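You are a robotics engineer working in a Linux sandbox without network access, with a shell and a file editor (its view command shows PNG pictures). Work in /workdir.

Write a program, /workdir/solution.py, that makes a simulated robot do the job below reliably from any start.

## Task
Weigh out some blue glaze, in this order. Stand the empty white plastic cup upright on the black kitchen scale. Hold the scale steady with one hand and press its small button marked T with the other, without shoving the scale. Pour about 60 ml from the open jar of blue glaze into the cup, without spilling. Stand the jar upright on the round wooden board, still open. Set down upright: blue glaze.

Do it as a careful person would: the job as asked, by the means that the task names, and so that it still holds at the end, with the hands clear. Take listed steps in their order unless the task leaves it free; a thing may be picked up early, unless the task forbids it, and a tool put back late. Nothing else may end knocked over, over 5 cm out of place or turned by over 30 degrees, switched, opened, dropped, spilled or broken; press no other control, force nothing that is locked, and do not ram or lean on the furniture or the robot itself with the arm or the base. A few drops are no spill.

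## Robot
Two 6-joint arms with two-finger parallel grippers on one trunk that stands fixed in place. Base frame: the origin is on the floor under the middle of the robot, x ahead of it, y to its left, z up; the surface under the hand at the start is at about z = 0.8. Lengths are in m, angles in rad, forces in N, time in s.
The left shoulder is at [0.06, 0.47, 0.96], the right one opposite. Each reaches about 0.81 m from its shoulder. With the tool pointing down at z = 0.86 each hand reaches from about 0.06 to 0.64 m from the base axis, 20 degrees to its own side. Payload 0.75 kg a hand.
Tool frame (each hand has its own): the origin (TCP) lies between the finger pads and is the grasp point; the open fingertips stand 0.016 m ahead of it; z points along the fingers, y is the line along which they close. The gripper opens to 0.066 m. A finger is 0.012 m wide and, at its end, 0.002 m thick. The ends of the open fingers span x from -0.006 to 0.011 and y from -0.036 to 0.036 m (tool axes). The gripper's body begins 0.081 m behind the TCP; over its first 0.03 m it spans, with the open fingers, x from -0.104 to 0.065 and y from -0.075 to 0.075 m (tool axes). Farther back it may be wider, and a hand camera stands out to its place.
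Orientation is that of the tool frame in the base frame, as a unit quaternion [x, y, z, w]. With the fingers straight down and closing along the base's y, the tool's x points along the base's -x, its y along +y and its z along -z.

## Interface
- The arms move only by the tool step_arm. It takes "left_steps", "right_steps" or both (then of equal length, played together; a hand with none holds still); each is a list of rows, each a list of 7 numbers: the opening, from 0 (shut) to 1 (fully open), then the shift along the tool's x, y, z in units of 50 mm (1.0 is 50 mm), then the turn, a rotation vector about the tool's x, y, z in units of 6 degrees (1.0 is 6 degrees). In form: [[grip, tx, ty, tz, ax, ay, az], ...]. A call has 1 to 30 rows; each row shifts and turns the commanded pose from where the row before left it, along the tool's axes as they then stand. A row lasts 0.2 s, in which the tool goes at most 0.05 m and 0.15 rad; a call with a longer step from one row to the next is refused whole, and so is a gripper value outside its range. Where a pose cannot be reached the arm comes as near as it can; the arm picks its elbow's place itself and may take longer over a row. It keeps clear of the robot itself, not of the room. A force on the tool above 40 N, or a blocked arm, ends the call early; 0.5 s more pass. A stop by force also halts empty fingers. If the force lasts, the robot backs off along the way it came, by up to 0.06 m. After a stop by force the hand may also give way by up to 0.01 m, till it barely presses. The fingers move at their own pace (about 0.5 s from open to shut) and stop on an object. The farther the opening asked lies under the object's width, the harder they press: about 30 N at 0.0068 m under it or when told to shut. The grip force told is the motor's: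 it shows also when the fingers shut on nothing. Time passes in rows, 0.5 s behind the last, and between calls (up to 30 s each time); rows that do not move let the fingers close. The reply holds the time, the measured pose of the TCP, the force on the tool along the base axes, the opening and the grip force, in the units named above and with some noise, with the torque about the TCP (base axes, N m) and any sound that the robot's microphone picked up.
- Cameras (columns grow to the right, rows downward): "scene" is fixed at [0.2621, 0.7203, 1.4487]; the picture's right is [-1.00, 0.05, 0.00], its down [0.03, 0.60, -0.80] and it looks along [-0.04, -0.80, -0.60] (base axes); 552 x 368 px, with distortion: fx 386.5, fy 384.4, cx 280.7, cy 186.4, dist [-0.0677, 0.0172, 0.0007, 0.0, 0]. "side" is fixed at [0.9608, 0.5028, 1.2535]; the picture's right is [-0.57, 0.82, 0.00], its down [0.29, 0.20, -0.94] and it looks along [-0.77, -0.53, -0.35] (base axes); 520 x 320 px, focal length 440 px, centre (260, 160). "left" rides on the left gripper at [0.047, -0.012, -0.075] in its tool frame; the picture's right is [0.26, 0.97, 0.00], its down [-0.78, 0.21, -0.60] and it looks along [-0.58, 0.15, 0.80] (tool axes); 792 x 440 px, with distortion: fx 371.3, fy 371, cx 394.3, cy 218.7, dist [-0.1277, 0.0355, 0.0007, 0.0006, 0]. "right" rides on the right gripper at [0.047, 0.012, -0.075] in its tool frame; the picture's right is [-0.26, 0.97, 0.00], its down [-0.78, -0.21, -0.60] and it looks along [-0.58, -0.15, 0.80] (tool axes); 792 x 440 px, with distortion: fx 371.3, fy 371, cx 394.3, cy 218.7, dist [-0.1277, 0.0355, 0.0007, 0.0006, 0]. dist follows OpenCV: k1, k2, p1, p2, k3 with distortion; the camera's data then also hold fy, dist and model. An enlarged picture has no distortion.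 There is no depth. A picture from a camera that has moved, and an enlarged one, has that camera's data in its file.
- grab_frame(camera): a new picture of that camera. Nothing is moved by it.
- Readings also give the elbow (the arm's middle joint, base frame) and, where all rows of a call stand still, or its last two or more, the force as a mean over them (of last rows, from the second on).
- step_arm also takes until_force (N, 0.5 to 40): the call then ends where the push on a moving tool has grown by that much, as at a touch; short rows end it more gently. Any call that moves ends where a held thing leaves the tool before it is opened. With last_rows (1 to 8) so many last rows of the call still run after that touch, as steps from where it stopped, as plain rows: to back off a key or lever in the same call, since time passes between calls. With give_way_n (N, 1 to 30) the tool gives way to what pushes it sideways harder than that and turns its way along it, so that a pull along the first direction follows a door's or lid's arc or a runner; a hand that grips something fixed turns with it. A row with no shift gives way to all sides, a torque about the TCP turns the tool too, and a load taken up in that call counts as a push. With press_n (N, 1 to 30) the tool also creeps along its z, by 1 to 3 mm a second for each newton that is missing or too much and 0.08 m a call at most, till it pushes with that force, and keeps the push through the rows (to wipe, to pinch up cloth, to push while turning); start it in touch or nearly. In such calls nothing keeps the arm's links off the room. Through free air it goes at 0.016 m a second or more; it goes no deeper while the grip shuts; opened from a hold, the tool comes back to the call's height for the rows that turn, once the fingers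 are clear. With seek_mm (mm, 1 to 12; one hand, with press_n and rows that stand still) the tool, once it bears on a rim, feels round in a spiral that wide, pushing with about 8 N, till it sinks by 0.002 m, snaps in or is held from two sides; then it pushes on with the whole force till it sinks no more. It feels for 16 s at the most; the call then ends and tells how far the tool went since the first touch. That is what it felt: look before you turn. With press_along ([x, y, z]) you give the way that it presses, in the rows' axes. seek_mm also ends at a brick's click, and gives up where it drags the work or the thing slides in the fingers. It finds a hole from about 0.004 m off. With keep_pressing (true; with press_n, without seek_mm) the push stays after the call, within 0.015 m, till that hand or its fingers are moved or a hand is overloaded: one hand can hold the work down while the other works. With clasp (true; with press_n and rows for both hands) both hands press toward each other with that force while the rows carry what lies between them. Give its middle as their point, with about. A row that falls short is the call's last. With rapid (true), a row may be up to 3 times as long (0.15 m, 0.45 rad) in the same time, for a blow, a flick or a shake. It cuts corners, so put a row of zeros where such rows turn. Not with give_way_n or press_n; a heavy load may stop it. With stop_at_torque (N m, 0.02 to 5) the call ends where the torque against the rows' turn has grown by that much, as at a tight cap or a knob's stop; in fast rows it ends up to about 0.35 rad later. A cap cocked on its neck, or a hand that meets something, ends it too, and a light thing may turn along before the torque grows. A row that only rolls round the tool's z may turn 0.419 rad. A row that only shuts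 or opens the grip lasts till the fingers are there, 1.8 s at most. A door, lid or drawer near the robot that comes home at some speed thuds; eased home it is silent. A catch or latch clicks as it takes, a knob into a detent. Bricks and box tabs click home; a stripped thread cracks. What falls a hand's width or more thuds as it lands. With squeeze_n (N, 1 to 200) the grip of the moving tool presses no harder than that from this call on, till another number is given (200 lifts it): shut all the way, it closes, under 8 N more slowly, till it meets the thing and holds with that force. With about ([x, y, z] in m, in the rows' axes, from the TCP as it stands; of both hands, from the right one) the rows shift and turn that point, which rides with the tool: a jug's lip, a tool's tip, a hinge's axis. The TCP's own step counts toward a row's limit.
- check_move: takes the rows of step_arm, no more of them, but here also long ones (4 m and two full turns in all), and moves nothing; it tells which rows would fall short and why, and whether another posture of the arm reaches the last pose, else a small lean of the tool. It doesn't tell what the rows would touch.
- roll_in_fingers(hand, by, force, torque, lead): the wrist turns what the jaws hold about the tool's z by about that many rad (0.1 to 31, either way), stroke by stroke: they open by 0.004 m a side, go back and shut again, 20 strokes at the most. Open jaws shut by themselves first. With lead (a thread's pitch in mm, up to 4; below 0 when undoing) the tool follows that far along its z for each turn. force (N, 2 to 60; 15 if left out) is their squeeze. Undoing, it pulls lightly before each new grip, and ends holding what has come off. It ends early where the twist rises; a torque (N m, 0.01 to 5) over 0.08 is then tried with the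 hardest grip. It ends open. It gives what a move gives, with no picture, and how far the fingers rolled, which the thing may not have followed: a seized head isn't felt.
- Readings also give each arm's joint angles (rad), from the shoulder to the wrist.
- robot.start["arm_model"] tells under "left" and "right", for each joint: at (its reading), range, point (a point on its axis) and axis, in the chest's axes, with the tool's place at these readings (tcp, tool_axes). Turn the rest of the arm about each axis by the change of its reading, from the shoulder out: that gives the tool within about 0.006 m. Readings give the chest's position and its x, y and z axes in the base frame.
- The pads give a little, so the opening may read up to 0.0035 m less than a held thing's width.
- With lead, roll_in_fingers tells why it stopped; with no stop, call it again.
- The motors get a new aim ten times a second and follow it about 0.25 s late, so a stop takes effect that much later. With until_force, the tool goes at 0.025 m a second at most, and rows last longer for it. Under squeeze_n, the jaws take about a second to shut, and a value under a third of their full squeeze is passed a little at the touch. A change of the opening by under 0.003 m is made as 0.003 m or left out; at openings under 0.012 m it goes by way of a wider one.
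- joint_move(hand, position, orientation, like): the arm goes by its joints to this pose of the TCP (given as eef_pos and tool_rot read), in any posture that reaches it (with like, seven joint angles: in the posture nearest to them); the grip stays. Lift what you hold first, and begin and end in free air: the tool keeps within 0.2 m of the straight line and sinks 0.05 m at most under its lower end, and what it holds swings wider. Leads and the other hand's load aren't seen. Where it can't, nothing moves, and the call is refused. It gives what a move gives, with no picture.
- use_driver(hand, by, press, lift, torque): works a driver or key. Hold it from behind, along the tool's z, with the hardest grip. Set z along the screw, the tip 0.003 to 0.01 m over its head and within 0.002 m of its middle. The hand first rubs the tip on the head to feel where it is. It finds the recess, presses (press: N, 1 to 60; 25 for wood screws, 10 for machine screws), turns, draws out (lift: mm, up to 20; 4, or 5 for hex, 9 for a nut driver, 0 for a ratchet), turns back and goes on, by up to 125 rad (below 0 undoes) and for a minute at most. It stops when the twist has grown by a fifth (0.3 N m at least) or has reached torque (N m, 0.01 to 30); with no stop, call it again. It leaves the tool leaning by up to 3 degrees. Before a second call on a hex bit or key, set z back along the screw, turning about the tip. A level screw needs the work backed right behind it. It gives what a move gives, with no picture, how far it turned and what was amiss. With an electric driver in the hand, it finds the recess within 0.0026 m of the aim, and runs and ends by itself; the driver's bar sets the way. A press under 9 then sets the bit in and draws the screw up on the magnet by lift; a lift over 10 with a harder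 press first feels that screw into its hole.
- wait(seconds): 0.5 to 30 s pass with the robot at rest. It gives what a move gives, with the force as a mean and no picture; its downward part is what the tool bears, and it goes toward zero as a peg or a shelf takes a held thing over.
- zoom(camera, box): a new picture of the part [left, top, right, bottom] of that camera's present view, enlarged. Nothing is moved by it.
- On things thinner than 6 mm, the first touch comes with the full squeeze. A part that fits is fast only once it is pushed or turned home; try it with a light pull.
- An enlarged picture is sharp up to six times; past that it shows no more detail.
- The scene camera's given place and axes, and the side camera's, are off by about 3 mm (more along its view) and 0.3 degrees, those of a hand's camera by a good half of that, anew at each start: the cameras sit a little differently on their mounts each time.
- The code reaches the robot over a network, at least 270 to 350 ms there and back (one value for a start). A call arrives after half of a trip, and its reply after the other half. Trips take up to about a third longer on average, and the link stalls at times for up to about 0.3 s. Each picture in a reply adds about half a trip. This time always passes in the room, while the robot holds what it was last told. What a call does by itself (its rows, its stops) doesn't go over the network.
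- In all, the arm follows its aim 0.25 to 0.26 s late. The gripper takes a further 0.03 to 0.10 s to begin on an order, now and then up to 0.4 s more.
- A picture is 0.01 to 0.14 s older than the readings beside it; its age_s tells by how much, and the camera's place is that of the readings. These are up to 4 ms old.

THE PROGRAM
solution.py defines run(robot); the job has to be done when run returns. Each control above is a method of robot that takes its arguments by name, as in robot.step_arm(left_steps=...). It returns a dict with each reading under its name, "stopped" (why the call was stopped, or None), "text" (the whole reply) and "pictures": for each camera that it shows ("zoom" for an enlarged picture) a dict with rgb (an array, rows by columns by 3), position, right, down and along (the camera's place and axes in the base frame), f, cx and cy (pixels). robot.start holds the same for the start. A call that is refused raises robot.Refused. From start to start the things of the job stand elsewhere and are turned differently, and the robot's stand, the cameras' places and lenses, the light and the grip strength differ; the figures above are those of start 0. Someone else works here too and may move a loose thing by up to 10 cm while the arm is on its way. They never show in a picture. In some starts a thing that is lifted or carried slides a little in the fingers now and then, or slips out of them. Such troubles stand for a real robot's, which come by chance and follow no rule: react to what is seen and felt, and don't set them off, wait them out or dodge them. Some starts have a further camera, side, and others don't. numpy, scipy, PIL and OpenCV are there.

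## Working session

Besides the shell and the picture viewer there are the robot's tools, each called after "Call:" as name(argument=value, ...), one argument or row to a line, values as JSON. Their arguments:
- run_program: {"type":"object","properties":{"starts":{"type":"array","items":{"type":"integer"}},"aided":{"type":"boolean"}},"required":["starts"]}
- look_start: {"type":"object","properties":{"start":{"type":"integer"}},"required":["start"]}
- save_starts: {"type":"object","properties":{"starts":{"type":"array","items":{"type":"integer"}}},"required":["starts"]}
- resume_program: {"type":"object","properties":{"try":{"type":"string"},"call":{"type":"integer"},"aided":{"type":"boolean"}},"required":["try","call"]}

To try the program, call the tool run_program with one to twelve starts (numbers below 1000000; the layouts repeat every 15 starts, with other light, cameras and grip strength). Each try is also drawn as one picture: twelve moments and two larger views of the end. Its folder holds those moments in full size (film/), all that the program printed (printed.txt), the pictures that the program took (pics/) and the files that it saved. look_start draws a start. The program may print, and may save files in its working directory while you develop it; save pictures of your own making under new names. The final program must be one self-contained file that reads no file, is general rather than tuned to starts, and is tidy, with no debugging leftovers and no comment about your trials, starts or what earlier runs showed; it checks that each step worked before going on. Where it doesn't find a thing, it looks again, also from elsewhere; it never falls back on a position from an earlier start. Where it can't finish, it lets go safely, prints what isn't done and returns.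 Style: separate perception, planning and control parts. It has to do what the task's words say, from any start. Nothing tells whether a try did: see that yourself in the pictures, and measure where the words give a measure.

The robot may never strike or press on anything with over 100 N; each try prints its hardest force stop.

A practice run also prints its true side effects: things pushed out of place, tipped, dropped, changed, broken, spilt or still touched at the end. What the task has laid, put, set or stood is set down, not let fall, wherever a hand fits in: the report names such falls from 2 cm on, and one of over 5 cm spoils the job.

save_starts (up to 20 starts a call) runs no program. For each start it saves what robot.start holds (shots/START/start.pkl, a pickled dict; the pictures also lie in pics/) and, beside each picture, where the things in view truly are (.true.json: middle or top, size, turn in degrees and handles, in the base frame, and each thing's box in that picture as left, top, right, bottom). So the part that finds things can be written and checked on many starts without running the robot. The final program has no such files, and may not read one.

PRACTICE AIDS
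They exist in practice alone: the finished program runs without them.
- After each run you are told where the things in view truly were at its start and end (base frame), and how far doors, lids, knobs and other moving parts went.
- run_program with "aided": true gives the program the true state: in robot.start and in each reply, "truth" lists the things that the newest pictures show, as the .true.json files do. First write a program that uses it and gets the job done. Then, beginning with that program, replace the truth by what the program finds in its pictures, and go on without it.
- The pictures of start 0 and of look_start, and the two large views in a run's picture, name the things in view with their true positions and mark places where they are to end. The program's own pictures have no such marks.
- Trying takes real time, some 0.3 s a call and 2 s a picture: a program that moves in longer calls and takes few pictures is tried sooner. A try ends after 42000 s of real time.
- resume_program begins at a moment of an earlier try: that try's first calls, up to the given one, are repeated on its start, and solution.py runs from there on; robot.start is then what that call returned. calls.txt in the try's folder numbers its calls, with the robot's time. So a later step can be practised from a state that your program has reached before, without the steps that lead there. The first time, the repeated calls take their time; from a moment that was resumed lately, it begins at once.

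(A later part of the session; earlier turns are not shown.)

```bash
cd /workdir; cat src/e_job.py
```

```text
# ======================================================================================
# The job
# ======================================================================================


class Job:
    """The steps of the task. Each can be started again from wherever it went wrong."""

    SQUEEZE = {"cup": 12, "jar": 200}
    GRAMS_PER_RADIAN = 6.5 / DEG

    def __init__(self, robot):
        self.arms = {side: Arm(robot.start, side) for side in SIDES}
        self.eyes = Eyes(robot, self.arms)
        self.tracker = self.eyes.tracker
        self.planner = Planner(self.arms, self.eyes)
        self.control = Controller(robot, self.arms, self.tracker)
        self.taken_from = {}
        self.poured, self.dry_tilt = 0, 24 * DEG

    # ---- moving

    def move(self, side, pose):
        pace = 0.5 if self.tracker.held_by(side) else 1.0
        self.control.follow(side, self.planner.route(side, pose), pace)

    def bring(self, name, pose):
        """Carry a held vessel to this pose."""
        self.move(self.tracker.holder[name], pose @ self.tracker.grip_on(name))

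    def rest(self, *sides):
        """Take these hands out of the way, as far as they are empty."""
        for side in sides:
            pose = self.planner.resting(side)
            away = np.linalg.norm(self.tracker.tool(side) - pose) > 0.1
            if away and not self.tracker.held_by(side):
                self.move(side, pose)

    def face(self, side, targets, seen_from, **options):
        """Bring a hand's camera to a new place from which it sees the targets."""
        self.move(side, self.planner.viewpoint(side, targets, seen_from, **options))
        self.control.grip(side, FULL_GAP)
        seen_from.append(self.tracker.angles(side))

    # ---- looking

    def search_by_hand(self, name, area, point):
        """Look for a thing round a point from two places, with the nearest empty hand."""
        side = min((side for side in SIDES if not self.tracker.held_by(side)),
                   key=lambda side: np.linalg.norm(self.arms[side].kinematics.shoulder - point))
        self.rest(OTHER[side])
        seen_from = []
        for _ in range(2):
            try:
                self.face(side, point + ring(0.1, 0, 16), seen_from, ignore=[name])
            except NoWay:
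                return False
            if self.eyes.search(side, name, area):
                return True
        return False

    def search_from_afar(self, name, area):
        return any(self.eyes.search(camera, name, area) for camera in self.eyes.fixed)

    def find(self, name):
        """Search for a thing, first near where it last was, and from several places."""
        areas = [WORK_AREA]
        if name in self.tracker.anchor:
            last = place(self.tracker.thing(name))[:2]
            areas.insert(0, np.array([last - 0.13, last + 0.13]))
        for area in areas:
            if self.search_from_afar(name, area):
                return
            strips = int(np.ceil((area[1, 1] - area[0, 1]) / 0.4))
            for y in sorted(np.linspace(*area[:, 1], 2 * strips + 1)[1::2], key=abs):
                if self.search_by_hand(name, area, np.array([area[:, 0].mean(), y, TABLE + 0.04])):
                    return
        raise Trouble(f"the {name} is nowhere to be seen")

    def is_in_place(self, name, side=None):
        """Whether a camera, this hand's first, shows a thing where it is expected or close by."""
        if name not in self.tracker.anchor:
            return False
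        cameras = [side, OTHER[side], *self.eyes.fixed] if side else [*self.eyes.fixed, *SIDES]
        for times in (0, 5):
            self.tracker.doubt(name, times)
            if any(self.eyes.confirms(camera, name) for camera in cameras):
                return True
        return False

    def locate(self, *names):
        for name in names:
            if not self.is_in_place(name):
                self.find(name)

    def check(self, name, side):
        if not self.is_in_place(name, side):
            raise Trouble(f"the {name} is no longer seen where it was")

    def stands_on(self, name, support):
        self.locate(support, name)
        return self.tracker.is_over(name, support)

    def weigh(self, side, coming=NO_SPHERES):
        """Read the scale with an empty hand's camera or a fixed one, moving the hand if need be."""
        seen_from = [self.tracker.angles(side)]
        for _ in range(4):
            for camera in [side, *self.eyes.fixed]:
                grams = self.eyes.grams(camera)
                if grams is not None:
                    return grams
            display = carry(self.tracker.thing("scale"), DISPLAY_OUTLINE)
            self.face(side, display, seen_from, coming=coming)
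        raise Trouble("the scale's display cannot be read")

    # ---- handling the vessels

    def check_hold(self, name):
        """Make sure that a vessel is still in the fingers, and see how it lies in them."""
        side = self.tracker.holder[name]
        if self.arms[side].is_shut:
            raise Trouble(f"the {name} is not in the fingers")
        self.is_in_place(name, OTHER[side])

    def pick_up(self, name, support, to_pour=False):
        """Take a vessel by its wall, as suits setting it on the support later."""
        self.rest(*SIDES)
        self.locate(name)
        side, turn, grip = self.planner.grasp(name, support, to_pour)
        self.control.grip(side, PINCH_GAP)
        self.move(side, raised(self.tracker.thing(name) @ turn @ grip, HOVER))
        for height in (0.036, 0):
            self.check(name, side)
            self.control.reach(side, raised(self.tracker.thing(name) @ turn @ grip, height), 0.3)
        self.check(name, side)
        self.taken_from[name] = self.tracker.thing(name) @ turn
        for squeeze in (5, self.SQUEEZE[name]):
            self.control.grip(side, 0, squeeze_n=squeeze)
        self.tracker.picked_up(name, side, self.taken_from[name])
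        self.control.rise(side, 0.03, pace=0.25)
        self.check_hold(name)

    def lower(self, name, pose):
        """Lower the held vessel till it stands at this pose."""
        if not self.control.touch(self.tracker.holder[name], pose @ self.tracker.grip_on(name), 6):
            raise Trouble(f"the {name} met nothing to stand on")

    def release(self, name):
        side = self.tracker.holder[name]
        for gap in (0.01, 0.023):
            self.control.grip(side, gap)
        self.tracker.let_go(name)
        self.control.rise(side, HOVER, pace=0.3)

    def put_back(self, name):
        """Stand a held vessel where it was taken from."""
        self.bring(name, raised(self.taken_from[name], 0.03))
        self.lower(name, self.taken_from[name])
        self.release(name)

    def stand(self, name, support):
        """Stand a vessel on the scale or the board, unless it is there."""
        if name not in self.tracker.holder:
            if self.stands_on(name, support):
                return
            self.pick_up(name, support)
        side = self.tracker.holder[name]
        self.rest(OTHER[side])
        self.locate(support)
        spot = self.planner.spot(name, support)
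        self.bring(name, raised(self.tracker.thing(support) @ spot, 0.03))
        self.check_hold(name)
        self.check(support, side)
        self.lower(name, self.tracker.thing(support) @ spot)
        self.check(support, side)
        self.release(name)
        self.check(name, side)
        if not self.stands_on(name, support):
            raise Trouble(f"the {name} does not stand on the {support}")

    # ---- pouring

    def tip_jar(self, azimuth, tilts, spare=0.0):
        """Take the jar through these tilts, with its lip over the cup."""
        side = self.tracker.holder["jar"]
        jars = raised(pouring(self.tracker.thing("cup"), azimuth, np.array(tilts)), spare)
        way = self.arms[side].kinematics.solve(jars @ self.tracker.grip_on("jar"))
        self.control.follow(side, np.vstack([self.tracker.angles(side), way]), pace=0.5)

    def right_jar(self, azimuth):
        """Tip the jar back, rising a little as it starts."""
        tilts = np.linspace(tilt_of(self.tracker.thing("jar")), 0, 16)[1:]
        self.tip_jar(azimuth, tilts, spare=0.015)

    def dose(self, azimuth, watcher, swept):
        """Tip the jar a little at a time till the scale shows enough."""
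        wanted = TARGET_GRAMS - 1
        self.tip_jar(azimuth, np.linspace(0, self.dry_tilt, 9))
        self.check("cup", watcher)
        while self.poured < wanted - 1:
            self.check_hold("jar")
            tilt = tilt_of(self.tracker.thing("jar"))
            if tilt > 92 * DEG:
                raise Trouble("no more glaze comes out of the jar")
            self.dry_tilt = max(self.dry_tilt, tilt - 12 * DEG)
            step = np.clip((wanted - self.poured) / self.GRAMS_PER_RADIAN, 0.3 * DEG, 3.5 * DEG)
            self.tip_jar(azimuth, [tilt + (step if self.poured else 3 * DEG)])
            if self.poured:
                self.control.wait(1)
            self.poured = self.weigh(watcher, swept)

    # ---- the steps

    def survey(self):
        """Find the things, and learn each arm's errors by looking from several postures."""
        for name in SHAPES:
            self.search_from_afar(name, WORK_AREA)
        if "scale" not in self.tracker.anchor:
            self.find("scale")
        for side in SIDES:
            self.rest(OTHER[side])
            seen_from, good_views = [], 0
            while good_views < 4:
                if len(seen_from) > 6:
                    raise Trouble(f"the {side} hand's camera does not make out the scale")
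                self.face(side, carry(self.tracker.thing("scale"), SCALE_TOP), seen_from)
                if self.eyes.studies_scale(side):
                    good_views += 1
                else:
                    self.locate("scale")
        for name in SHAPES:
            if name not in self.tracker.anchor:
                self.find(name)

    def place_cup(self):
        self.stand("cup", "scale")

    def tare(self):
        """One hand bears on the scale while the other presses its button."""
        self.rest(*SIDES)
        self.place_cup()
        holder, hold, press = self.planner.tare()
        presser = OTHER[holder]
        poses = {holder: hold, presser: press}
        for side, pose in poses.items():
            self.control.grip(side, 0, squeeze_n=200)
            self.move(side, raised(self.tracker.thing("scale") @ pose, HOVER))
            self.check("scale", side)
        for side, pose in poses.items():
            near = raised(self.tracker.thing("scale") @ pose, 0.025)
            self.control.reach(side, near, tolerance=0.004)
            self.check("scale", side)
        if not self.control.touch(holder, self.tracker.thing("scale") @ hold, force=7):
            raise Trouble("the steadying hand did not meet the scale")
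        self.check("scale", presser)
        self.control.touch(presser, self.tracker.thing("scale") @ press, force=27)
        self.control.rise(presser, HOVER)
        self.control.rise(holder, HOVER)
        self.rest(presser)
        if self.weigh(holder) > 1:
            raise Trouble("the scale does not show zero")

    def pour(self):
        """One hand pours while the other's camera watches the cup and the display."""
        if "jar" not in self.tracker.holder:
            self.place_cup()
            self.pick_up("jar", "board", to_pour=True)
        watcher = OTHER[self.tracker.holder["jar"]]
        self.rest(watcher)
        if not self.stands_on("cup", "scale"):
            self.put_back("jar")
            raise Trouble("the cup is no longer on the scale")
        azimuth, swept = self.planner.pour()
        targets = np.vstack([carry(self.tracker.thing("scale"), DISPLAY_OUTLINE),
                             carry(self.tracker.thing("cup"), ring(0.055, 0, 8))])
        self.face(watcher, targets, [], coming=swept)
        self.poured = self.weigh(watcher, swept)
        self.check("cup", watcher)
        self.bring("jar", raised(pouring(self.tracker.thing("cup"), azimuth, 0.0), 0.01))
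        self.check_hold("jar")
        self.check("cup", watcher)
        try:
            self.dose(azimuth, watcher, swept)
        finally:
            self.right_jar(azimuth)
        self.poured = self.weigh(watcher, swept)
        if self.poured < TARGET_GRAMS - TOLERANCE_GRAMS:
            raise Trouble(f"the scale shows only {self.poured} g")

    def place_jar(self):
        self.stand("jar", "board")
        self.rest(*SIDES)

    # ---- when something has gone wrong

    def back_off(self):
        """Take note of what has left the fingers, and lift the hands clear of the things."""
        for side in SIDES:
            name = self.tracker.held_by(side)
            if name and self.arms[side].is_shut:
                self.tracker.let_go(name)
                self.control.grip(side, PINCH_GAP)
            clear = TABLE + (0.13 if self.tracker.held_by(side) else 0.17)
            missing = clear - self.tracker.tool(side)[2, 3]
            if missing > 0.005:
                self.control.rise(side, missing)

    def give_up(self):
        """Stand down whatever is held, and take the hands away."""
        self.back_off()
        for name in list(self.tracker.holder):
            self.put_back(name)
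        self.rest(*SIDES)


def attempt(step, job, tries, errors):
    """Try a step several times. Returns what went wrong last, or None if it worked."""
    trouble = None
    for count in range(tries):
        try:
            if count:
                job.back_off()
            step()
            return None
        except errors as error:
            trouble = error
            print(f"Setback: {trouble}.")
    return trouble


def run(robot):
    job = Job(robot)
    errors = (Trouble, robot.Refused)
    steps = [("find the things", job.survey),
             ("stand the cup on the scale", job.place_cup),
             ("tare the scale", job.tare),
             ("pour the glaze", job.pour),
             ("stand the jar on the board", job.place_jar)]
    for index, (_, step) in enumerate(steps):
        trouble = attempt(step, job, 5, errors)
        if trouble:
            attempt(job.give_up, job, 3, errors)
            print(f"Not done ({trouble}): " + "; ".join(title for title, _ in steps[index:]) + ".")
            return
    if job.poured > TARGET_GRAMS + TOLERANCE_GRAMS:
        print(f"Not done as asked: {job.poured} g of glaze are too much.")
    else:
        print(f"Done: the scale shows {job.poured} g of glaze.")
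```

```bash
cd /workdir; cat src/d_control.py; cat src/z_dev.py; cat tools/build.sh
```

```text
# ======================================================================================
# Control
# ======================================================================================


class Arm:
    """An arm's last readings, and what it was last told."""

    def __init__(self, start, side):
        self.side, self.kinematics = side, Kinematics(start, side)
        self.read(start)
        self.command, self.opening = self.angles, min(self.gap / FULL_GAP, 1.0)
        self.droop = np.zeros(6)

    def read(self, reply):
        self.angles = self.kinematics.from_readings(reply[self.side + "_joint angles"])
        self.pose = self.kinematics.pose(self.angles)
        self.gap = reply[self.side + "_finger_gap"]
        self.is_shut = self.gap < 0.001
        self.lift = reply[self.side + "_wrist_force"][2]


class Controller:
    """Moves the arms along true joint angles, allowing for their errors and their friction."""

    LAG = np.array([0.12, 0.75, 0.4, 0.25, 0.2, 0.2]) * DEG
    ROW_SHIFT, ROW_TURN, MOST_ROWS = 0.028, 0.10, 30
    FEELING_STEP, FEELING_DEPTH = 0.0025, 0.012

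    def __init__(self, robot, arms, tracker):
        self.robot, self.arms, self.tracker = robot, arms, tracker
        self.clicked = False

    def _take(self, reply):
        for arm in self.arms.values():
            arm.read(reply)
        self.clicked = "click" in reply["text"]

    def _send(self, side, rows, **options):
        reply = self.robot.step_arm(**{side + "_steps": np.round(rows, 5).tolist()}, **options)
        self._take(reply)
        if reply["stopped"] or "out of reach" in reply["text"]:
            self.arms[side].command = self.arms[side].angles
            raise Trouble(f"the {side} arm fell short ({reply['stopped'] or 'out of reach'})")

    def _play(self, side, wanted):
        """One call through these joint readings.

        A joint's aim leads it by its droop, which is learnt, and by its lag in the way it turns.
        """
        arm = self.arms[side]
        before, lead = arm.angles, arm.command - arm.angles
        lag = self.LAG * (1.3 if self.tracker.held_by(side) == "jar" else 1)
        low, high = np.minimum(arm.droop - lag, lead), np.maximum(arm.droop + lag, lead)
        commands = [arm.command]
        for angles, change in zip(wanted, np.diff(wanted, axis=0, prepend=arm.angles[None])):
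            lead = np.clip(lead + 6 * change, low, high)
            commands.append(angles + lead)
        poses = arm.kinematics.pose(np.array(commands))
        steps = np.linalg.inv(poses[:-1]) @ poses[1:]
        openings = np.full(len(steps), arm.opening)
        self._send(side, np.c_[openings, place(steps) / 0.05, turn_of(steps) / (6 * DEG)])
        arm.command = commands[-1]
        pulled = 1.0 * (lead == high) - (lead == low)
        turned = (pulled != 0) & (np.abs(arm.angles - before) > 0.2 * DEG)
        droop = np.clip(arm.command - arm.angles - pulled * lag, -2 * DEG, 2 * DEG)
        arm.droop += 0.5 * turned * (droop - arm.droop)

    def follow(self, side, way, pace=1.0):
        """Go along a way of true joint angles, in legs that start and end gently."""
        kinematics, way = self.arms[side].kinematics, way - self.tracker.offsets(side)
        if kinematics.bend(way[-1]) < 0.25:
            raise Trouble(f"the {side} arm does not reach that far")
        poses = kinematics.pose(way)
        steps = np.linalg.inv(poses[:-1]) @ poses[1:]
        lengths = np.maximum(np.linalg.norm(place(steps), axis=1) / self.ROW_SHIFT,
                             np.linalg.norm(turn_of(steps), axis=1) / self.ROW_TURN)
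        marks = np.r_[0, np.cumsum(lengths / pace + 1e-6)]
        legs = int(np.ceil(marks[-1] * 1.3 / self.MOST_ROWS))
        count = int(np.ceil(marks[-1] * 1.3 / legs))
        shares = np.arange(1, count + 1) / count
        shares += 0.6 * shares * (1 - shares) * (2 * shares - 1)
        for leg in range(legs):
            at = (leg + shares) * marks[-1] / legs
            self._play(side, np.transpose([np.interp(at, marks, joint) for joint in way.T]))

    def reach(self, side, goal, pace=0.4, tolerance=0.0015):
        """Go straight to a pose, and correct what is left over."""
        kinematics = self.arms[side].kinematics
        for _ in range(3):
            way = kinematics.solve(blend(self.tracker.tool(side), goal, np.linspace(0, 1, 12)))
            if np.abs(np.diff(way, axis=0)).max() > 0.4:
                raise Trouble(f"the {side} arm cannot go straight on")
            self.follow(side, way, pace)
            if np.linalg.norm(place(self.tracker.tool(side) - goal)) < tolerance:
                break

    def rise(self, side, height, pace=0.4):
        self.reach(side, raised(self.tracker.tool(side), height), pace, np.inf)

    def touch(self, side, pose, force):
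        """Lower the hand in small steps till it bears on what is expected at this pose.

        Returns False if it gets too far beyond that without the force growing or a click.
        """
        arm = self.arms[side]
        self.reach(side, raised(pose, 0.012), pace=0.25)
        self.rise(side, -0.005, pace=0.15)
        free = arm.lift
        for _ in range(24):
            self.rise(side, -self.FEELING_STEP)
            if arm.lift - free > force or self.clicked:
                return True
            if self.tracker.tool(side)[2, 3] < pose[2, 3] - self.FEELING_DEPTH:
                break
        return False

    def grip(self, side, gap, **options):
        arm = self.arms[side]
        if options or arm.opening != gap / FULL_GAP:
            arm.opening = gap / FULL_GAP
            self._send(side, [[arm.opening, 0, 0, 0, 0, 0, 0]], **options)

    def wait(self, seconds):
        self._take(self.robot.wait(seconds=seconds))


# ---------------- development logging (not part of the final program)
import pickle, time, traceback, builtins, os
_LOG = []
def note(*a):
    with open('out.txt', 'a') as f: builtins.print(*a, file=f)
_print = builtins.print
def print(*a):
    _print(*a); note('##', *a)
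_T = {}
_TN = dict(cup='mixing cup', jar='blue glaze jar', scale='scale', board='wooden bat')
def _slim(r):
    r = dict(r)
    if r.get('pictures'): r['pictures'] = {c: {k: (cv2.imencode('.png', np.asarray(v))[1] if k == 'rgb' else v) for k, v in p.items()} for c, p in r['pictures'].items()}
    return r
class Spy:
    def __init__(s, robot):
        s.r = robot; s.Refused = robot.Refused; s.start = robot.start; s.t = 0; s.n = 0; s.truth(s.start)
    def truth(s, r):
        for t in r.get('truth', []): _T[t['name']] = t
        s.t = r.get('time_s', s.t)
    def __getattr__(s, name):
        def call(**kw):
            s.n += 1
            try: r = getattr(s.r, name)(**kw)
            except s.Refused as e: _LOG.append((name, kw, str(e))); raise
            if not REPLAY: _LOG.append((name, kw, _slim(r)))
            s.truth(r)
            if name == 'step_arm':
                extra = [l for l in r['text'].split('\n') if l and not l.startswith(('left_', 'right_', 'chest', 'time_s', 'left joints', 'right joints', 'stops so'))]
                if extra: note('   TEXT', extra)
            return r
        return call
REPLAY = False; HOOK = None
def _wrap(cls, name, show):
    f = getattr(cls, name)
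    def g(self, *a, **k):
        t = time.process_time(); r = f(self, *a, **k); txt = show(self, r, *a)
        if txt is not None: note(f'[{SPY.n} t={SPY.t}] {name} {txt}' + (f' cpu {time.process_time()-t:.1f}' if time.process_time() - t > 1 else ''))
        return r
    setattr(cls, name, g)
def _f(v, k=1, d=0): return '(' + ' '.join(f'{x*k:.{d}f}' for x in v) + ')'
def _err(tr, n):
    t = _T.get(_TN[n])
    if not t: return ''
    P = tr.thing(n); e = _f(carry(P, -UP[None] * SHAPES[n].height / 2)[0] - t['centre'], 1e3)
    return e + (f" tilt {tilt_of(P)/DEG:.0f}/{t['tilt']}" if n in tr.holder or t['tilt'] else '')
def _obs(tr, r, view, names, *a):
    if HOOK: HOOK(tr, view, names, r)
    sc = {n: tr.score(view, n, tr.state) for n in names}
    return view.camera + ('Z ' if not view.distortion.any() else ' ') + ' '.join(f"{n}{'' if n in r else '!'} {s:.2f}{_err(tr, n)}" for n, s in sc.items() if s is not None)
def _pose(P): return _f(place(P), 1e3) + f' lean {180-tilt_of(P)/DEG:.0f}'
_wrap(Tracker, 'observe', _obs)
_wrap(Tracker, 'guesses', lambda s, r, v, n, a: f'{v.camera} {n} ' + ' '.join(_f(place(m[2][n]), 1e3) for m in r))
_wrap(Eyes, 'grams', lambda s, r, c: f'{c} {r}')
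_wrap(Job, 'move', lambda s, r, h, P: f'{h} {_pose(P)} err {_f(place(s.tracker.tool(h)-P),1e3)} q {_f(s.arms[h].angles,1/DEG)}')
_wrap(Controller, 'reach', lambda s, r, h, P, *a: f'{h} {_pose(P)} err {_f(place(s.tracker.tool(h)-P),1e3,1)} F {s.arms[h].lift} other {s.arms[OTHER[h]].lift} gap {s.arms[h].gap}')
_wrap(Controller, 'touch', lambda s, r, h, P, *a: f'{h} {r} off {_f(place(s.tracker.tool(h)-P),1e3,1)}')
_wrap(Controller, 'grip', lambda s, r, h, g: f'{h} {g} -> {s.arms[h].gap}')
_wrap(Planner, 'grasp', lambda s, r, *a: f'{a} {r[0]} grip {_f(turn_of(r[2]),1/DEG)}')
_wrap(Planner, 'tare', lambda s, r: f'holder {r[0]} {_pose(r[1])} {_pose(r[2])}')
_wrap(Planner, 'pour', lambda s, r: f'az {r[0]/DEG:.0f}')
_wrap(Planner, 'viewpoint', lambda s, r, *a: '')
_wrap(Job, 'tip_jar', lambda s, r, az, t, *a: f'{t[-1]/DEG:.1f} -> {tilt_of(s.tracker.thing("jar"))/DEG:.1f} lip {_f(carry(s.tracker.thing("jar"), np.array([[.0305,0,0]]))[0]-place(s.tracker.thing("cup")),1e3)}')
for _n in ('survey', 'place_cup', 'tare', 'pour', 'place_jar'):
    _wrap(Job, _n, lambda s, r: '=========== ' + ' '.join(_f(s.tracker.offsets(h), 1/DEG, 1) for h in SIDES))
NO_SIDE = False; FLIP = False
_settle = Tracker.settle_ends
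def _settle2(s, v):
    global FLIP
    if FLIP: s.stands_at('scale', s.thing('scale') @ spin(2, np.pi)); FLIP = False; note('forced flip')
    a = s.thing('scale'); _settle(s, v)
    if a[:3, 0] @ s.thing('scale')[:3, 0] < 0: note('## turned the scale round')
Tracker.settle_ends = _settle2
_run = run
def run(robot):
    global SPY
    SPY = Spy(robot)
    if NO_SIDE: robot.start['pictures'].pop('side', None)
    try: _run(SPY)
    except Exception: print(traceback.format_exc()[-900:])
    finally:
        note('cpu', time.process_time(), 'calls', SPY.n, 't', SPY.t)
        if not REPLAY: pickle.dump(dict(start=_slim(robot.start), log=_LOG), open('log.pkl', 'wb'))
#!/bin/sh
cd /workdir; if [ "$1" = final ]; then cat src/[a-y]_*.py; else cat src/[a-z]_*.py; fi > solution.py; python3 -m py_compile solution.py && wc -l solution.py
```

```bash
cd /workdir; sed -n 1,330p src/b_perception.py
```

```text
# ======================================================================================
# Perception
# ======================================================================================

# Short pieces of a thing's edges in its own frame, running anticlockwise in the picture.
# polarity: 1 where it is brighter outside, -1 where darker, 0 where either may be;
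# blur: how far off the seen edge may lie, in metres.
Edges = namedtuple("Edges", "points tangents polarity blur")


def pick(edges, which):
    return Edges(*(field[which] for field in edges))


def join(parts):
    return Edges(*map(np.concatenate, zip(*parts)))


def trace(loop, spacing, polarity, blur=0.0004):
    """Evenly spaced edge pieces along a closed polygon."""
    sides = np.roll(loop, -1, axis=0) - loop
    lengths = np.linalg.norm(sides, axis=1)
    starts = np.cumsum(lengths) - lengths
    ways = np.arange(spacing / 2, lengths.sum(), spacing)
    index = np.searchsorted(starts, ways, side="right") - 1
    tangents = unit(sides[index])
    points = loop[index] + tangents * (ways - starts[index])[:, None]
    return Edges(points, tangents, np.full(len(ways), polarity), np.full(len(ways), blur))


def silhouette(hull, eye):
    """The points of a convex body that form its outline when seen from the eye."""
    along = unit(hull.mean(0) - eye)
    right = unit(np.cross(along, UP + 1e-3))
    local = (hull - eye) @ np.array([right, np.cross(right, along), along]).T
    flat = (1000 * local[:, :2] / np.maximum(local[:, 2:], 1e-3)).astype(np.float32)
    return hull[cv2.convexHull(flat, clockwise=False, returnPoints=False)[:, 0]]


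def seen_through_mouth(edges, eye, radius):
    share = eye[2] / (eye[2] - edges.points[:, 2:])
    crossings = eye + share * (edges.points - eye)
    return pick(edges, np.linalg.norm(crossings[:, :2], axis=1) < radius)


def facing(edges, eye):
    outward = np.cross(edges.tangents, UP)
    return pick(edges, (outward * unit(eye - edges.points)).sum(1) > 0.2)


def edges_of(name, eye):
    """The edges that a thing shows to an eye, which is given in the thing's frame."""
    shape = SHAPES[name]
    outline = trace(silhouette(shape.hull, eye), 0.004 if name in VESSELS else 0.007, 0)
    on_floor = outline.points[:, 2] < 0.005 - shape.height
    outline.blur[on_floor] = 0.0015
    if name == "board":
        return outline
    if name == "scale":
        return join([outline, trace(DISPLAY_OUTLINE, 0.003, -1, 0.0002)])
    parts = [pick(outline, outline.points[:, 2] < -0.004)]
    if name == "cup":
        floor = trace(ring(0.030, -0.072), 0.005, 1, 0.0015)
        parts += [trace(ring(0.039, 0), 0.003, 0, 0.0008), seen_through_mouth(floor, eye, 0.035)]
    else:
        neck = trace(ring(0.0295, -0.019), 0.004, 1, 0.0006)
        parts += [trace(ring(0.0322, 0), 0.005, 0), trace(ring(0.0295, 0), 0.004, 1),
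                  seen_through_mouth(neck, eye, 0.027),
                  facing(trace(ring(0.0340, -0.0135), 0.004, -1), eye),
                  facing(trace(ring(0.0345, -0.0167), 0.004, 1), eye)]
    return join(parts)


class View:
    """One picture with the data of its camera."""

    def __init__(self, camera, picture):
        self.camera = camera
        self.rgb = np.asarray(picture["rgb"], np.float32)
        self.size = np.array(self.rgb.shape[1::-1])
        self.pose = frame_of(picture["position"], [picture[k] for k in ("right", "down", "along")])
        self.focal = np.array([picture["f"], picture.get("fy", picture["f"])])
        self.centre = np.array([picture["cx"], picture["cy"]])
        self.distortion = np.array(picture.get("dist", np.zeros(5)), float)
        self.free = None
        self._slopes = {}

    def pixels(self, points):
        """Where points of the camera's frame appear."""
        x, y = np.moveaxis(points[..., :2] / np.maximum(points[..., 2:], 1e-3), -1, 0)
        k1, k2, p1, p2, k3 = self.distortion
        r2 = np.minimum(x * x + y * y, 4)
        gain = 1 + r2 * (k1 + r2 * (k2 + r2 * k3))
        bent = np.stack([x * gain + 2 * p1 * x * y + p2 * (r2 + 2 * x * x),
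                         y * gain + 2 * p2 * x * y + p1 * (r2 + 2 * y * y)], axis=-1)
        return bent * self.focal + self.centre

    def project(self, edges, in_camera):
        """Pixels of the edge pieces, and their outward normals in the picture."""
        pixels = self.pixels(carry(in_camera, edges.points))
        ahead = self.pixels(carry(in_camera, edges.points + 1e-4 * edges.tangents))
        return pixels, unit((ahead - pixels)[..., ::-1] * [-1, 1])

    def inside(self, pixels, border=4):
        return ((pixels > border) & (pixels < self.size - 1 - border)).all(-1)

    def mask_out(self, pose, spheres):
        """Note which parts of the table are behind the spheres."""
        cells = np.stack(np.meshgrid(*(np.arange(1.5, n, 4) for n in self.size)), axis=-1)
        matrix = np.c_[np.diag([*self.focal, 0])[:, :2], [*self.centre, 1]]
        flat = cv2.undistortPoints(cells.reshape(-1, 1, 2), matrix, self.distortion)[:, 0]
        rays = np.c_[flat, np.ones(len(flat))] @ pose[:3, :3].T
        ranges = (pose[2, 3] - TABLE) / np.maximum(-rays[:, 2:], 0.1)
        covered = hidden(place(pose), place(pose) + rays * ranges, spheres)
        self.free = ~covered.reshape(cells.shape[:2])

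    def visible(self, pixels):
        cells = np.clip(pixels, 0, self.size - 5).astype(int) // 4
        return self.inside(pixels) & self.free[cells[..., 1], cells[..., 0]]

    def blue_share(self, outline):
        """How much of what lies within these pixels is blue."""
        within = np.zeros(self.rgb.shape[:2], np.uint8)
        cv2.fillConvexPoly(within, cv2.convexHull(outline.astype(np.int32)), 1)
        red, _, blue = self.rgb[within > 0].T
        return np.sum(blue + 15 > 1.28 * (red + 15)) / max(len(red), 1)

    def grey(self, name):
        return np.exp(np.log(self.rgb + 20) @ np.float32(SHAPES[name].colour))

    def slopes(self, name, blur):
        """Direction of the brightness slope at each pixel: length 1 at clear edges, else less."""
        blur = 0.8 * 1.3 ** round(np.log(max(blur / 0.8, 1)) / np.log(1.3))
        if (name, blur) not in self._slopes:
            smooth = cv2.GaussianBlur(np.log(self.grey(name)), (0, 0), blur)
            slope = np.dstack(np.gradient(smooth)[::-1])
            strength = np.linalg.norm(slope, axis=2, keepdims=True)
            floor = max(SHAPES[name].faintest / (2.5 * blur), np.median(strength[::4, ::4]))
            self._slopes[name, blur] = slope / np.hypot(strength, floor)
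        return self._slopes[name, blur]

    def agreement(self, name, edges, pixels, normals, blur):
        """For each edge piece: near 1 if the picture has such an edge there, 0 if unseen."""
        cells = np.clip(pixels + 0.5, 0, self.size - 1).astype(int)
        slope = self.slopes(name, blur)[cells[..., 1], cells[..., 0]]
        across = (slope * normals).sum(-1)
        either = 2 * across ** 2 - (slope ** 2).sum(-1)
        signed = either.clip(0) * np.sign(across) * edges.polarity
        return np.where(edges.polarity == 0, either, signed) * self.visible(pixels)

    def nearest_edges(self, name, polarity, pixels, normals, window):
        """Distance along each normal to the picture's edge, and whether there is one."""
        steps = np.arange(-window, window + 0.01, 0.5)
        beside = np.multiply.outer([-1.5, 0, 1.5], normals[:, ::-1] * [1, -1])
        spots = (pixels + beside)[:, :, None] + steps[:, None] * normals[:, None]
        grey = cv2.GaussianBlur(self.grey(name), (0, 0), 0.7)
        profiles = map_coordinates(grey, [spots[..., 1], spots[..., 0]], order=1, mode="nearest")
        profiles = profiles.mean(0)
        slope = np.gradient(profiles, 0.5, axis=1)
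        slope = np.where(polarity[:, None] == 0, np.abs(slope), slope * polarity[:, None])
        peaks = np.zeros_like(slope)
        peaks[:, 1:-1] = slope[:, 1:-1] * (slope[:, 1:-1] > np.maximum(slope[:, :-2], slope[:, 2:]))
        best = (np.sqrt(peaks.clip(0)) * np.exp(-0.5 * (steps / window) ** 2)).argmax(1).clip(1)
        before, peak, after = (slope[np.arange(len(best)), best + k] for k in (-1, 0, 1))
        fine = 0.25 * (after - before) / np.maximum(2 * peak - before - after, 1e-6)
        clear = peaks[np.arange(len(best)), best] > SHAPES[name].faintest * profiles.mean(1) / 5
        return steps[best] + fine.clip(-0.25, 0.25), clear


def read_display(view, in_camera):
    """The grams that the scale shows, from 0 to 99, or None where they cannot be read."""
    cells = np.array([[[".-+#".index(c) for c in digit] for digit in line.split()]
                      for line in DIGITS.strip().splitlines()], np.float32)
    glyphs = [cv2.resize(cells[:, digit], None, fx=3, fy=3) for digit in range(10)]
    across, up = np.meshgrid(np.arange(-14.5, 15), -np.arange(-20.5, 21))
    window = np.stack([across, up, 0 * up], axis=-1) * DIGIT_CELL / 3 + DISPLAY + NUMBER_MIDDLE
    grey = view.grey("scale")

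    def ink_at(slot):
        pixels = view.pixels(carry(in_camera, window + [slot * DIGIT_PITCH, 0, 0]))
        patch = map_coordinates(grey, [pixels[..., 1], pixels[..., 0]], order=1)
        return -cv2.GaussianBlur(patch, (0, 0), 1)

    def digit_at(slot):
        ink = ink_at(slot)
        fits = [cv2.matchTemplate(ink, glyph, cv2.TM_CCOEFF_NORMED).max() for glyph in glyphs]
        second, best = np.sort(fits)[-2:]
        return int(np.argmax(fits)) if best > 0.82 and 1 - second > 1.5 * (1 - best) else None

    tens, ones = digit_at(-0.5), digit_at(0.5)
    if tens and ones is not None:
        return 10 * tens + ones
    blank_before = ink_at(-1)[8:-8, 8:-8].std() < 0.3 * ink_at(0).std()
    return digit_at(0) if blank_before else None


class Tracker:
    """Kalman filter over the errors of arms and cameras and the poses of the things.

    It is fed by fitting the things' edges to pictures. A held thing rides on its hand.
    """

    JOINT_ERROR = np.array([2.0, 1.2, 1.5, 4.0, 2.5, 3.5]) * DEG
    JOINT_PLAY = np.array([0.12, 0.15, 0.2, 0.3, 0.3, 0.3]) * DEG
    HAND_MOUNT = np.array([0.002] * 3 + [0.2 * DEG] * 3)
    FIXED_MOUNT = np.array([0.003, 0.003, 0.006] + [0.3 * DEG] * 3)
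    JUST_FOUND = np.array([0.008, 0.008, 0.0005, 0.002, 0.002, 4 * DEG])
    NUDGED = np.array([0.0008, 0.0008, 0, 0, 0, 0.2 * DEG])
    GRIPPED = np.array([0.0015, 0.0015, 0.0015, 1.5 * DEG, 1.5 * DEG, 1.5 * DEG])
    SLID = np.array([0.0015, 0.0002, 0.002, 0.3 * DEG, 3 * DEG, 0.5 * DEG])
    CONVINCING = {"scale": 0.47, "board": 0.47, "cup": 0.36, "jar": 0.36}
    SURE = {"scale": 0.55, "board": 0.55, "cup": 0.45, "jar": 0.45}

    def __init__(self, arms, fixed_cameras):
        self.arms = arms
        errors = {camera: self.FIXED_MOUNT for camera in fixed_cameras}
        for side in SIDES:
            errors.update({side: self.HAND_MOUNT, side + " joints": self.JOINT_ERROR,
                           side + " play": self.JOINT_PLAY})
        errors.update({name: np.zeros(6) for name in SHAPES})
        self.part = {key: slice(6 * k, 6 * k + 6) for k, key in enumerate(errors)}
        self.state = np.zeros(6 * len(errors))
        self.covariance = np.diag(np.concatenate(list(errors.values())) ** 2)
        self.anchor, self.holder = {}, {}
        self.last_looked = {side: arms[side].angles for side in SIDES}
        self.random = np.random.default_rng(0)

    # ---- present estimates; a stack of states gives a stack of poses

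    def _get(self, key, state):
        return (self.state if state is None else state)[..., self.part[key]]

    def _correction(self, key, state):
        values = self._get(key, state)
        return frame(values[..., :3], values[..., 3:])

    def offsets(self, side, state=None):
        """True joint angles less their readings."""
        return self._get(side + " joints", state) + self._get(side + " play", state)

    def angles(self, side, state=None):
        return self.arms[side].angles + self.offsets(side, state)

    def tool(self, side, state=None):
        return self.arms[side].kinematics.pose(self.angles(side, state))

    def spheres(self, side):
        return self.arms[side].kinematics.spheres(self.angles(side), self.arms[side].gap)

    def camera(self, name, told, state=None):
        """True pose of a camera whose pose is told as given."""
        if name in SIDES:
            told = self.tool(name, state) @ np.linalg.inv(self.arms[name].pose) @ told
        return told @ self._correction(name, state)

    def thing(self, name, state=None):
        if name in self.holder:
            return self.tool(self.holder[name], state) @ self.in_hand(name, state)
        return self.anchor[name] @ self._correction(name, state)

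    def in_hand(self, name, state=None):
        return self._correction(name, state) @ self.anchor[name]

    def grip_on(self, name):
        """The tool's pose in the frame of the vessel that it holds."""
        return np.linalg.inv(self.in_hand(name))

    def vessels(self, ignore=()):
        """The spheres of the known vessels."""
        names = [name for name in VESSELS if name in self.anchor and name not in ignore]
        return np.vstack([NO_SPHERES] + [vessel_spheres(name, self.thing(name)) for name in names])

    def blockers(self, camera):
        """The arms' spheres as they stand in a camera's way, with a margin."""
        parts = [grown(np.delete(self.spheres(side), CAMERA_SPHERE, axis=0), 0.0015)
                 if side == camera else grown(self.spheres(side), 0.006) for side in SIDES]
        return np.vstack(parts)

    def unhidden(self, name, eye, points):
        """Which points of a thing are not behind one of the other vessels."""
        return ~hidden(eye, points, grown(self.vessels([name]), 0.002))

    # ---- changes that are known without looking

    def _restart(self, name, anchor, spread):
        self.anchor[name] = anchor
        part = self.part[name]
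        self.state[part] = self.covariance[part, :] = self.covariance[:, part] = 0
        self._loosen(name, spread)

    def _loosen(self, key, spread):
        self.covariance[self.part[key], self.part[key]] += np.diag(np.square(spread))

    def stands_at(self, name, pose):
        self.holder.pop(name, None)
        self._restart(name, pose, self.JUST_FOUND)

    def picked_up(self, name, side, pose):
        self._restart(name, np.linalg.inv(self.tool(side)) @ pose, self.GRIPPED)
        self.holder[name] = side

    def let_go(self, name):
        """The thing is taken to stand upright under where it was held."""
        foot = foot_of(name, self.thing(name))
        self.stands_at(name, standing(name, foot, floor=self.floor_at(foot)))

    def doubt(self, name, times=1):
        """Allow for a thing having slid in the fingers, or having been nudged."""
        self._loosen(name, times * (self.SLID if name in self.holder else self.NUDGED))

    def held_by(self, side):
        return next((name for name, holder in self.holder.items() if holder == side), None)

    def _let_time_pass(self, names):
        """Forget an arm's play as far as it has moved, and let the things have shifted."""
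        for side in SIDES:
            angles, part = self.arms[side].angles, self.part[side + " play"]
            kept = np.exp(-0.1 - np.linalg.norm(angles - self.last_looked[side]) / 0.6)
            self.last_looked[side] = angles
            self.state[part] *= kept
            self.covariance[part, :] *= kept
            self.covariance[:, part] *= kept
            self._loosen(side + " play", self.JOINT_PLAY * np.sqrt(1 - kept ** 2))
        for name in names:
            self.doubt(name)

    # ---- fitting edges to a picture
```

```bash
cd /workdir; sed -n 330,605p src/b_perception.py; ls runs | tail -30; cat tools/pics.py
```

```text
    def in_camera(self, view, name, state=None):
        return np.linalg.inv(self.camera(view.camera, view.pose, state)) @ self.thing(name, state)

    def _showing(self, view, name, state):
        """The edges that the thing should show in the view, their share of all, pixels a metre."""
        in_camera = self.in_camera(view, name, state)
        edges = edges_of(name, place(np.linalg.inv(in_camera)))
        eye = place(self.camera(view.camera, view.pose, state))
        shown = (view.visible(view.pixels(carry(in_camera, edges.points)))
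                 & self.unhidden(name, eye, carry(self.thing(name, state), edges.points)))
        return pick(edges, shown), shown.mean(), view.focal[0] / max(in_camera[2, 3], 0.05)

    def score(self, view, name, state):
        """How well the picture bears out the thing's pose; None if too little of it shows."""
        edges, share, scale = self._showing(view, name, state)
        if share < 0.2 and len(edges.points) < 30:
            return None
        pixels, normals = view.project(edges, self.in_camera(view, name, state))
        agreement = view.agreement(name, edges, pixels, normals, 0.0008 * scale)
        weights = (normals @ heading(np.arange(6) * np.pi / 6)[:, :2].T) ** 4
        by_direction = agreement @ weights / (weights.sum(0) + 1)
        return (by_direction.mean() + by_direction.min()) / 2

    def _align_roughly(self, view, names, state):
        """Sample the plausible states, ever more narrowly, for the one that fits best."""
        values, vectors = np.linalg.eigh(self.covariance)
        root = vectors * np.sqrt(values.clip(0))
        shown = {name: self._showing(view, name, state)[0] for name in names}
        shown = {name: pick(edges, slice(None, None, 2)) for name, edges in shown.items()}
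        centres, width = np.zeros((1, len(state))), 1.2
        for count in (5000, 1500, 1000, 600, 600, 600, 600):
            draws = centres[np.arange(count) % len(centres)]
            draws[len(centres):] += width * self.random.normal(size=draws.shape)[len(centres):]
            states = state + draws @ root.T
            spread, total = [], 0
            projected = {name: view.project(edges, self.in_camera(view, name, states))
                         for name, edges in shown.items() if len(edges.points)}
            if not projected:
                return state
            for pixels, _ in projected.values():
                spread.append(np.median(np.abs(pixels[::len(centres)] - pixels[0]).max(-1)))
            if max(spread) < 2:
                break
            for name, (pixels, normals) in projected.items():
                blur = np.clip(max(spread) / 5, 1.5, 7)
                total = total + view.agreement(name, shown[name], pixels, normals, blur).sum(-1)
            centres, width = draws[np.argsort(-total)[:12]], width * 0.45
        return state + centres[0] @ root.T

    def _fit(self, view, names):
        """State and covariance after the picture, by an iterated robust Kalman update."""
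        state, covariance = self._align_roughly(view, names, self.state), self.covariance
        step, identity = 1e-5, np.eye(len(state))
        for window in (6, 4, 3, 2, 2):
            information, pull = np.zeros_like(identity), np.zeros(len(state))
            for name in names:
                edges, _, scale = self._showing(view, name, state)
                if len(edges.points) < 10:
                    continue
                in_camera = self.in_camera(view, name, np.vstack([state, state + step * identity]))
                pixels, normals = view.project(edges, in_camera[0])
                moved = view.pixels(carry(in_camera[1:], edges.points))
                jacobian = ((moved - pixels) * normals).sum(-1).T / step
                distance, clear = view.nearest_edges(name, edges.polarity, pixels, normals,
                                                     round(window * max(1, scale / 1500)))
                noise = np.hypot(0.4, edges.blur * scale)
                weight = clear / (noise ** 2 + (2 * distance / window) ** 2 * 2) / 6
                information += jacobian.T @ (weight[:, None] * jacobian)
                pull += jacobian.T @ (weight * (distance + jacobian @ (state - self.state)))
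            covariance = np.linalg.solve(identity + self.covariance @ information, self.covariance)
            state = self.state + covariance @ pull
        return state, (covariance + covariance.T) / 2

    def observe(self, view, names, needed=CONVINCING):
        """Refine the estimates by a picture. Returns the things that it shows where expected."""
        self._let_time_pass(names)
        names = [name for name in names if self.score(view, name, self.state) is not None]
        while names:
            state, covariance = self._fit(view, names)
            merit = {name: max(self.score(view, name, each) or 0 for each in (state, self.state))
                     - needed[name] for name in names}
            worst = min(names, key=merit.get)
            if merit[worst] > 0:
                self.state, self.covariance = state, covariance
                break
            names.remove(worst)
        return names

    # ---- searching

    def _candidates(self, view, name, area, floor):
        """Poses in an area at which the picture looks most like the thing, best first."""
        camera = self.camera(view.camera, view.pose)
        step = 0.005 if name in VESSELS else 0.008
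        tile = np.array([[x, y, 0] for x in range(-6, 6) for y in range(-6, 6)]) * step
        middles = itertools.product(*(np.arange(low + 6 * step, high + 6 * step, 12 * step)
                                      for low, high in area.T))
        yaws = np.arange(0, np.pi, 6 * DEG) if name == "scale" else [0.0]
        found = []
        for middle, yaw in itertools.product(middles, yaws):
            in_camera = np.linalg.inv(camera) @ standing(name, middle, yaw, floor)
            scale = view.focal[0] / max(in_camera[2, 3], 0.05)
            if not view.inside(view.pixels(place(in_camera)), -0.1 * scale):
                continue
            edges = edges_of(name, place(np.linalg.inv(in_camera)))
            if name == "scale":
                edges = pick(edges, np.flatnonzero(edges.polarity == 0)[::2])
            points = carry(in_camera, edges.points) + (tile @ camera[:3, :3])[:, None]
            pixels, normals = view.pixels(points), view.project(edges, in_camera)[1]
            total = view.agreement(name, edges, pixels, normals, 0.45 * step * scale).sum(-1)
            merit = total / (0.75 * view.visible(pixels).sum(-1) + 0.25 * len(edges.points))
            found.append((merit.max(), middle + tile[merit.argmax(), :2], yaw))
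        best = []
        for _, position, yaw in sorted(found, key=lambda entry: -entry[0]):
            if all(np.linalg.norm(position - other) > 0.015 for other, _ in best):
                best.append((position, yaw))
        ends = (0, np.pi) if name == "scale" else (0,)
        return [standing(name, position, yaw + end, floor)
                for position, yaw in best[:4] for end in ends]

    def _floors(self, name, area):
        """The heights at which a thing may stand in an area, each with its part of the area."""
        floors = [(TABLE, area)]
        for support in SUPPORTS if name in VESSELS else ():
            if support in self.anchor:
                middle = place(self.thing(support))[:2]
                low, high = np.maximum(area[0], middle - 0.11), np.minimum(area[1], middle + 0.11)
                floors.append((TABLE + SHAPES[support].height, np.array([low, high])))
        return floors

    def floor_at(self, point):
        """The height of the scale, the board or the table under a point."""
        return TABLE + sum(SHAPES[name].height for name in SUPPORTS
                           if name in self.anchor and lies_over(name, self.thing(name), point))

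    def is_over(self, name, support):
        """Whether a vessel is well within the room on the scale or the board."""
        local = place(np.linalg.inv(self.thing(support)) @ self.thing(name)) - SUPPORTS[support]
        return np.linalg.norm(local[:2]) < 0.045

    def _is_possible(self, view, name):
        """A vessel stands on what is under it, is not the other one, and only the jar is blue."""
        if name not in VESSELS:
            return True
        foot = foot_of(name, self.thing(name))
        others = [foot_of(other, self.thing(other))
                  for other in VESSELS if other != name and other in self.anchor]
        outline = view.pixels(carry(self.in_camera(view, name), SHAPES[name].hull))
        return (abs(foot[2] - self.floor_at(foot)) < 0.004
                and all(np.linalg.norm(foot - other) > 0.06 for other in others)
                and (view.blue_share(outline) > 0.012) == (name == "jar"))

    def memory(self):
        return self.state.copy(), self.covariance.copy(), dict(self.anchor)

    def recall(self, memory):
        self.state, self.covariance, self.anchor = (item.copy() for item in memory)

    def guesses(self, view, name, area):
        """Where in an area a picture seems to show a standing thing, as memories, best first."""
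        before, found = self.memory(), []
        for floor, part in self._floors(name, area):
            for pose in self._candidates(view, name, part, floor):
                self.stands_at(name, pose)
                self.state, self.covariance = self._fit(view, [name])
                score = self.score(view, name, self.state) or 0
                if score > 0.5 * self.CONVINCING[name] and self._is_possible(view, name):
                    found.append((score, self.memory()))
                self.recall(before)
        return [memory for _, memory in sorted(found, key=lambda entry: -entry[0])]

    def settle_ends(self, view):
        """The scale's outline is the same both ways round: keep the way that its display fits."""
        before, scores = self.memory(), []
        both_ways = self.thing("scale") @ spin(2, np.array([0, np.pi]))
        for pose in both_ways:
            self.stands_at("scale", pose)
            scores.append(self.score(view, "scale", self._fit(view, ["scale"])[0]) or 0)
            self.recall(before)
        if scores[1] > max(scores[0] + 0.1, self.SURE["scale"]):
            self.stands_at("scale", both_ways[1])


class Eyes:
    """Takes the pictures and keeps the tracker up to date with them."""

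    def __init__(self, robot, arms):
        self.robot, self.arms = robot, arms
        self.lenses = {camera: View(camera, picture)
                       for camera, picture in robot.start["pictures"].items()}
        self.fixed = [camera for camera in self.lenses if camera not in SIDES]
        self.mounts = {side: np.linalg.inv(arms[side].pose) @ self.lenses[side].pose
                       for side in SIDES}
        self.tracker = Tracker(arms, self.fixed)

    def _pose(self, camera):
        if camera in SIDES:
            return self.tracker.camera(camera, self.arms[camera].pose @ self.mounts[camera])
        return self.tracker.camera(camera, self.lenses[camera].pose)

    def share_in_view(self, camera, pose, points, blockers):
        """How many of the points a camera at this pose would see."""
        lens = self.lenses[camera]
        inside = lens.inside(lens.pixels(carry(np.linalg.inv(pose), points)), border=12)
        return (inside & ~hidden(place(pose), points, blockers)).mean(-1)

    def _in_view(self, camera, name, points):
        """The share of these points of a thing that a camera sees as it stands."""
        pose, points = self._pose(camera), carry(self.tracker.thing(name), points)
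        unhidden = self.tracker.unhidden(name, place(pose), points)
        if not unhidden.any():
            return 0
        blockers = self.tracker.blockers(camera)
        return unhidden.mean() * self.share_in_view(camera, pose, points[unhidden], blockers)

    def _view(self, camera, picture):
        view = View(camera, picture)
        view.mask_out(self.tracker.camera(camera, view.pose), self.tracker.blockers(camera))
        return view

    def _whole(self, camera):
        return self._view(camera, self.robot.grab_frame(camera=camera)["pictures"][camera])

    def _enlarged(self, camera, name, points):
        """A picture of the part of a camera's view that holds these points of a thing."""
        lens = self.lenses[camera]
        in_camera = np.linalg.inv(self._pose(camera)) @ self.tracker.thing(name)
        pixels = lens.pixels(carry(in_camera, points)).clip(0, lens.size)
        share = ((np.ptp(pixels, axis=0) * 0.6 + 8) / lens.size).max()
        half = lens.size * np.clip(share, 0.085, 0.5)
        middle = np.clip((pixels.min(0) + pixels.max(0)) / 2, half, lens.size - half)
        box = [int(round(edge)) for edge in (*(middle - half), *(middle + half))]
        return self._view(camera, self.robot.zoom(camera=camera, box=box)["pictures"]["zoom"])

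    def _refine(self, view):
        """Refine all that a picture shows. Returns the things that are where expected."""
        held = self.tracker.held_by(view.camera)
        return self.tracker.observe(view, [name for name in self.tracker.anchor if name != held])

    def studies_scale(self, side):
        """Whether a hand's camera that has all of the scale in view makes it out."""
        view = self._whole(side)
        self.tracker.settle_ends(view)
        return "scale" in self._refine(view)

    def confirms(self, camera, name):
        """Whether a camera shows a thing where it is expected."""
        eye = place(np.linalg.inv(self.tracker.thing(name)) @ self._pose(camera))
        seen = self._in_view(camera, name, edges_of(name, eye).points)
        if seen < 0.15 or name == self.tracker.held_by(camera):
            return False
        if camera in SIDES:
            return name in self._refine(self._whole(camera))
        view = self._enlarged(camera, name, SHAPES[name].hull)
        return name in self.tracker.observe(view, [name])

    def search(self, camera, name, area):
        """Look for a thing all over an area, and check a find in an enlarged picture."""
        before = self.tracker.memory()
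        for guess in self.tracker.guesses(self._whole(camera), name, area)[:3]:
            self.tracker.recall(guess)
            view = self._enlarged(camera, name, SHAPES[name].hull)
            if self.tracker.observe(view, [name], self.tracker.SURE):
                return True
        self.tracker.recall(before)
        return False

    def grams(self, camera):
        """What the scale shows, or None if this camera cannot read it."""
        if self._in_view(camera, "scale", DISPLAY_OUTLINE) < 0.9:
            return None
        view = self._enlarged(camera, "scale", DISPLAY + ring(0.04, 0))
        if not self.tracker.observe(view, ["scale"]):
            return None
        return read_display(view, self.tracker.in_camera(view, "scale"))
021_start7
021_start8
021_start9
022_start11
022_start12
022_start13
022_start14
022_start17
022_start21
023_start23
023_start24
023_start29
023_start31
023_start34
023_start36
024_start1005
024_start123459
024_start20116
024_start2710
024_start3002
024_start41283
024_start504
024_start61730
024_start654326
024_start7071
024_start88222
024_start9158
025_start123459
025_start2710
025_start61730
"""pics.py RUN numbers cols scale: saved pictures of a run"""
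import sys,glob,cv2; sys.path.insert(0,'/workdir/tools'); from mont import mont
d=glob.glob(f'/workdir/runs/{sys.argv[1]}*')[0]; ims=[];tags=[]
for n in sys.argv[2].split(','):
    for f in sorted(glob.glob(f'{d}/pics/{int(n):03d}_*.png')):
        i=cv2.imread(f); ims.append(cv2.resize(i,(round(i.shape[1]*440/i.shape[0]),440))); tags.append(f.split('/')[-1][:-4])
mont(ims,'/workdir/view/a.png',int(sys.argv[3]),float(sys.argv[4]),tags)
```

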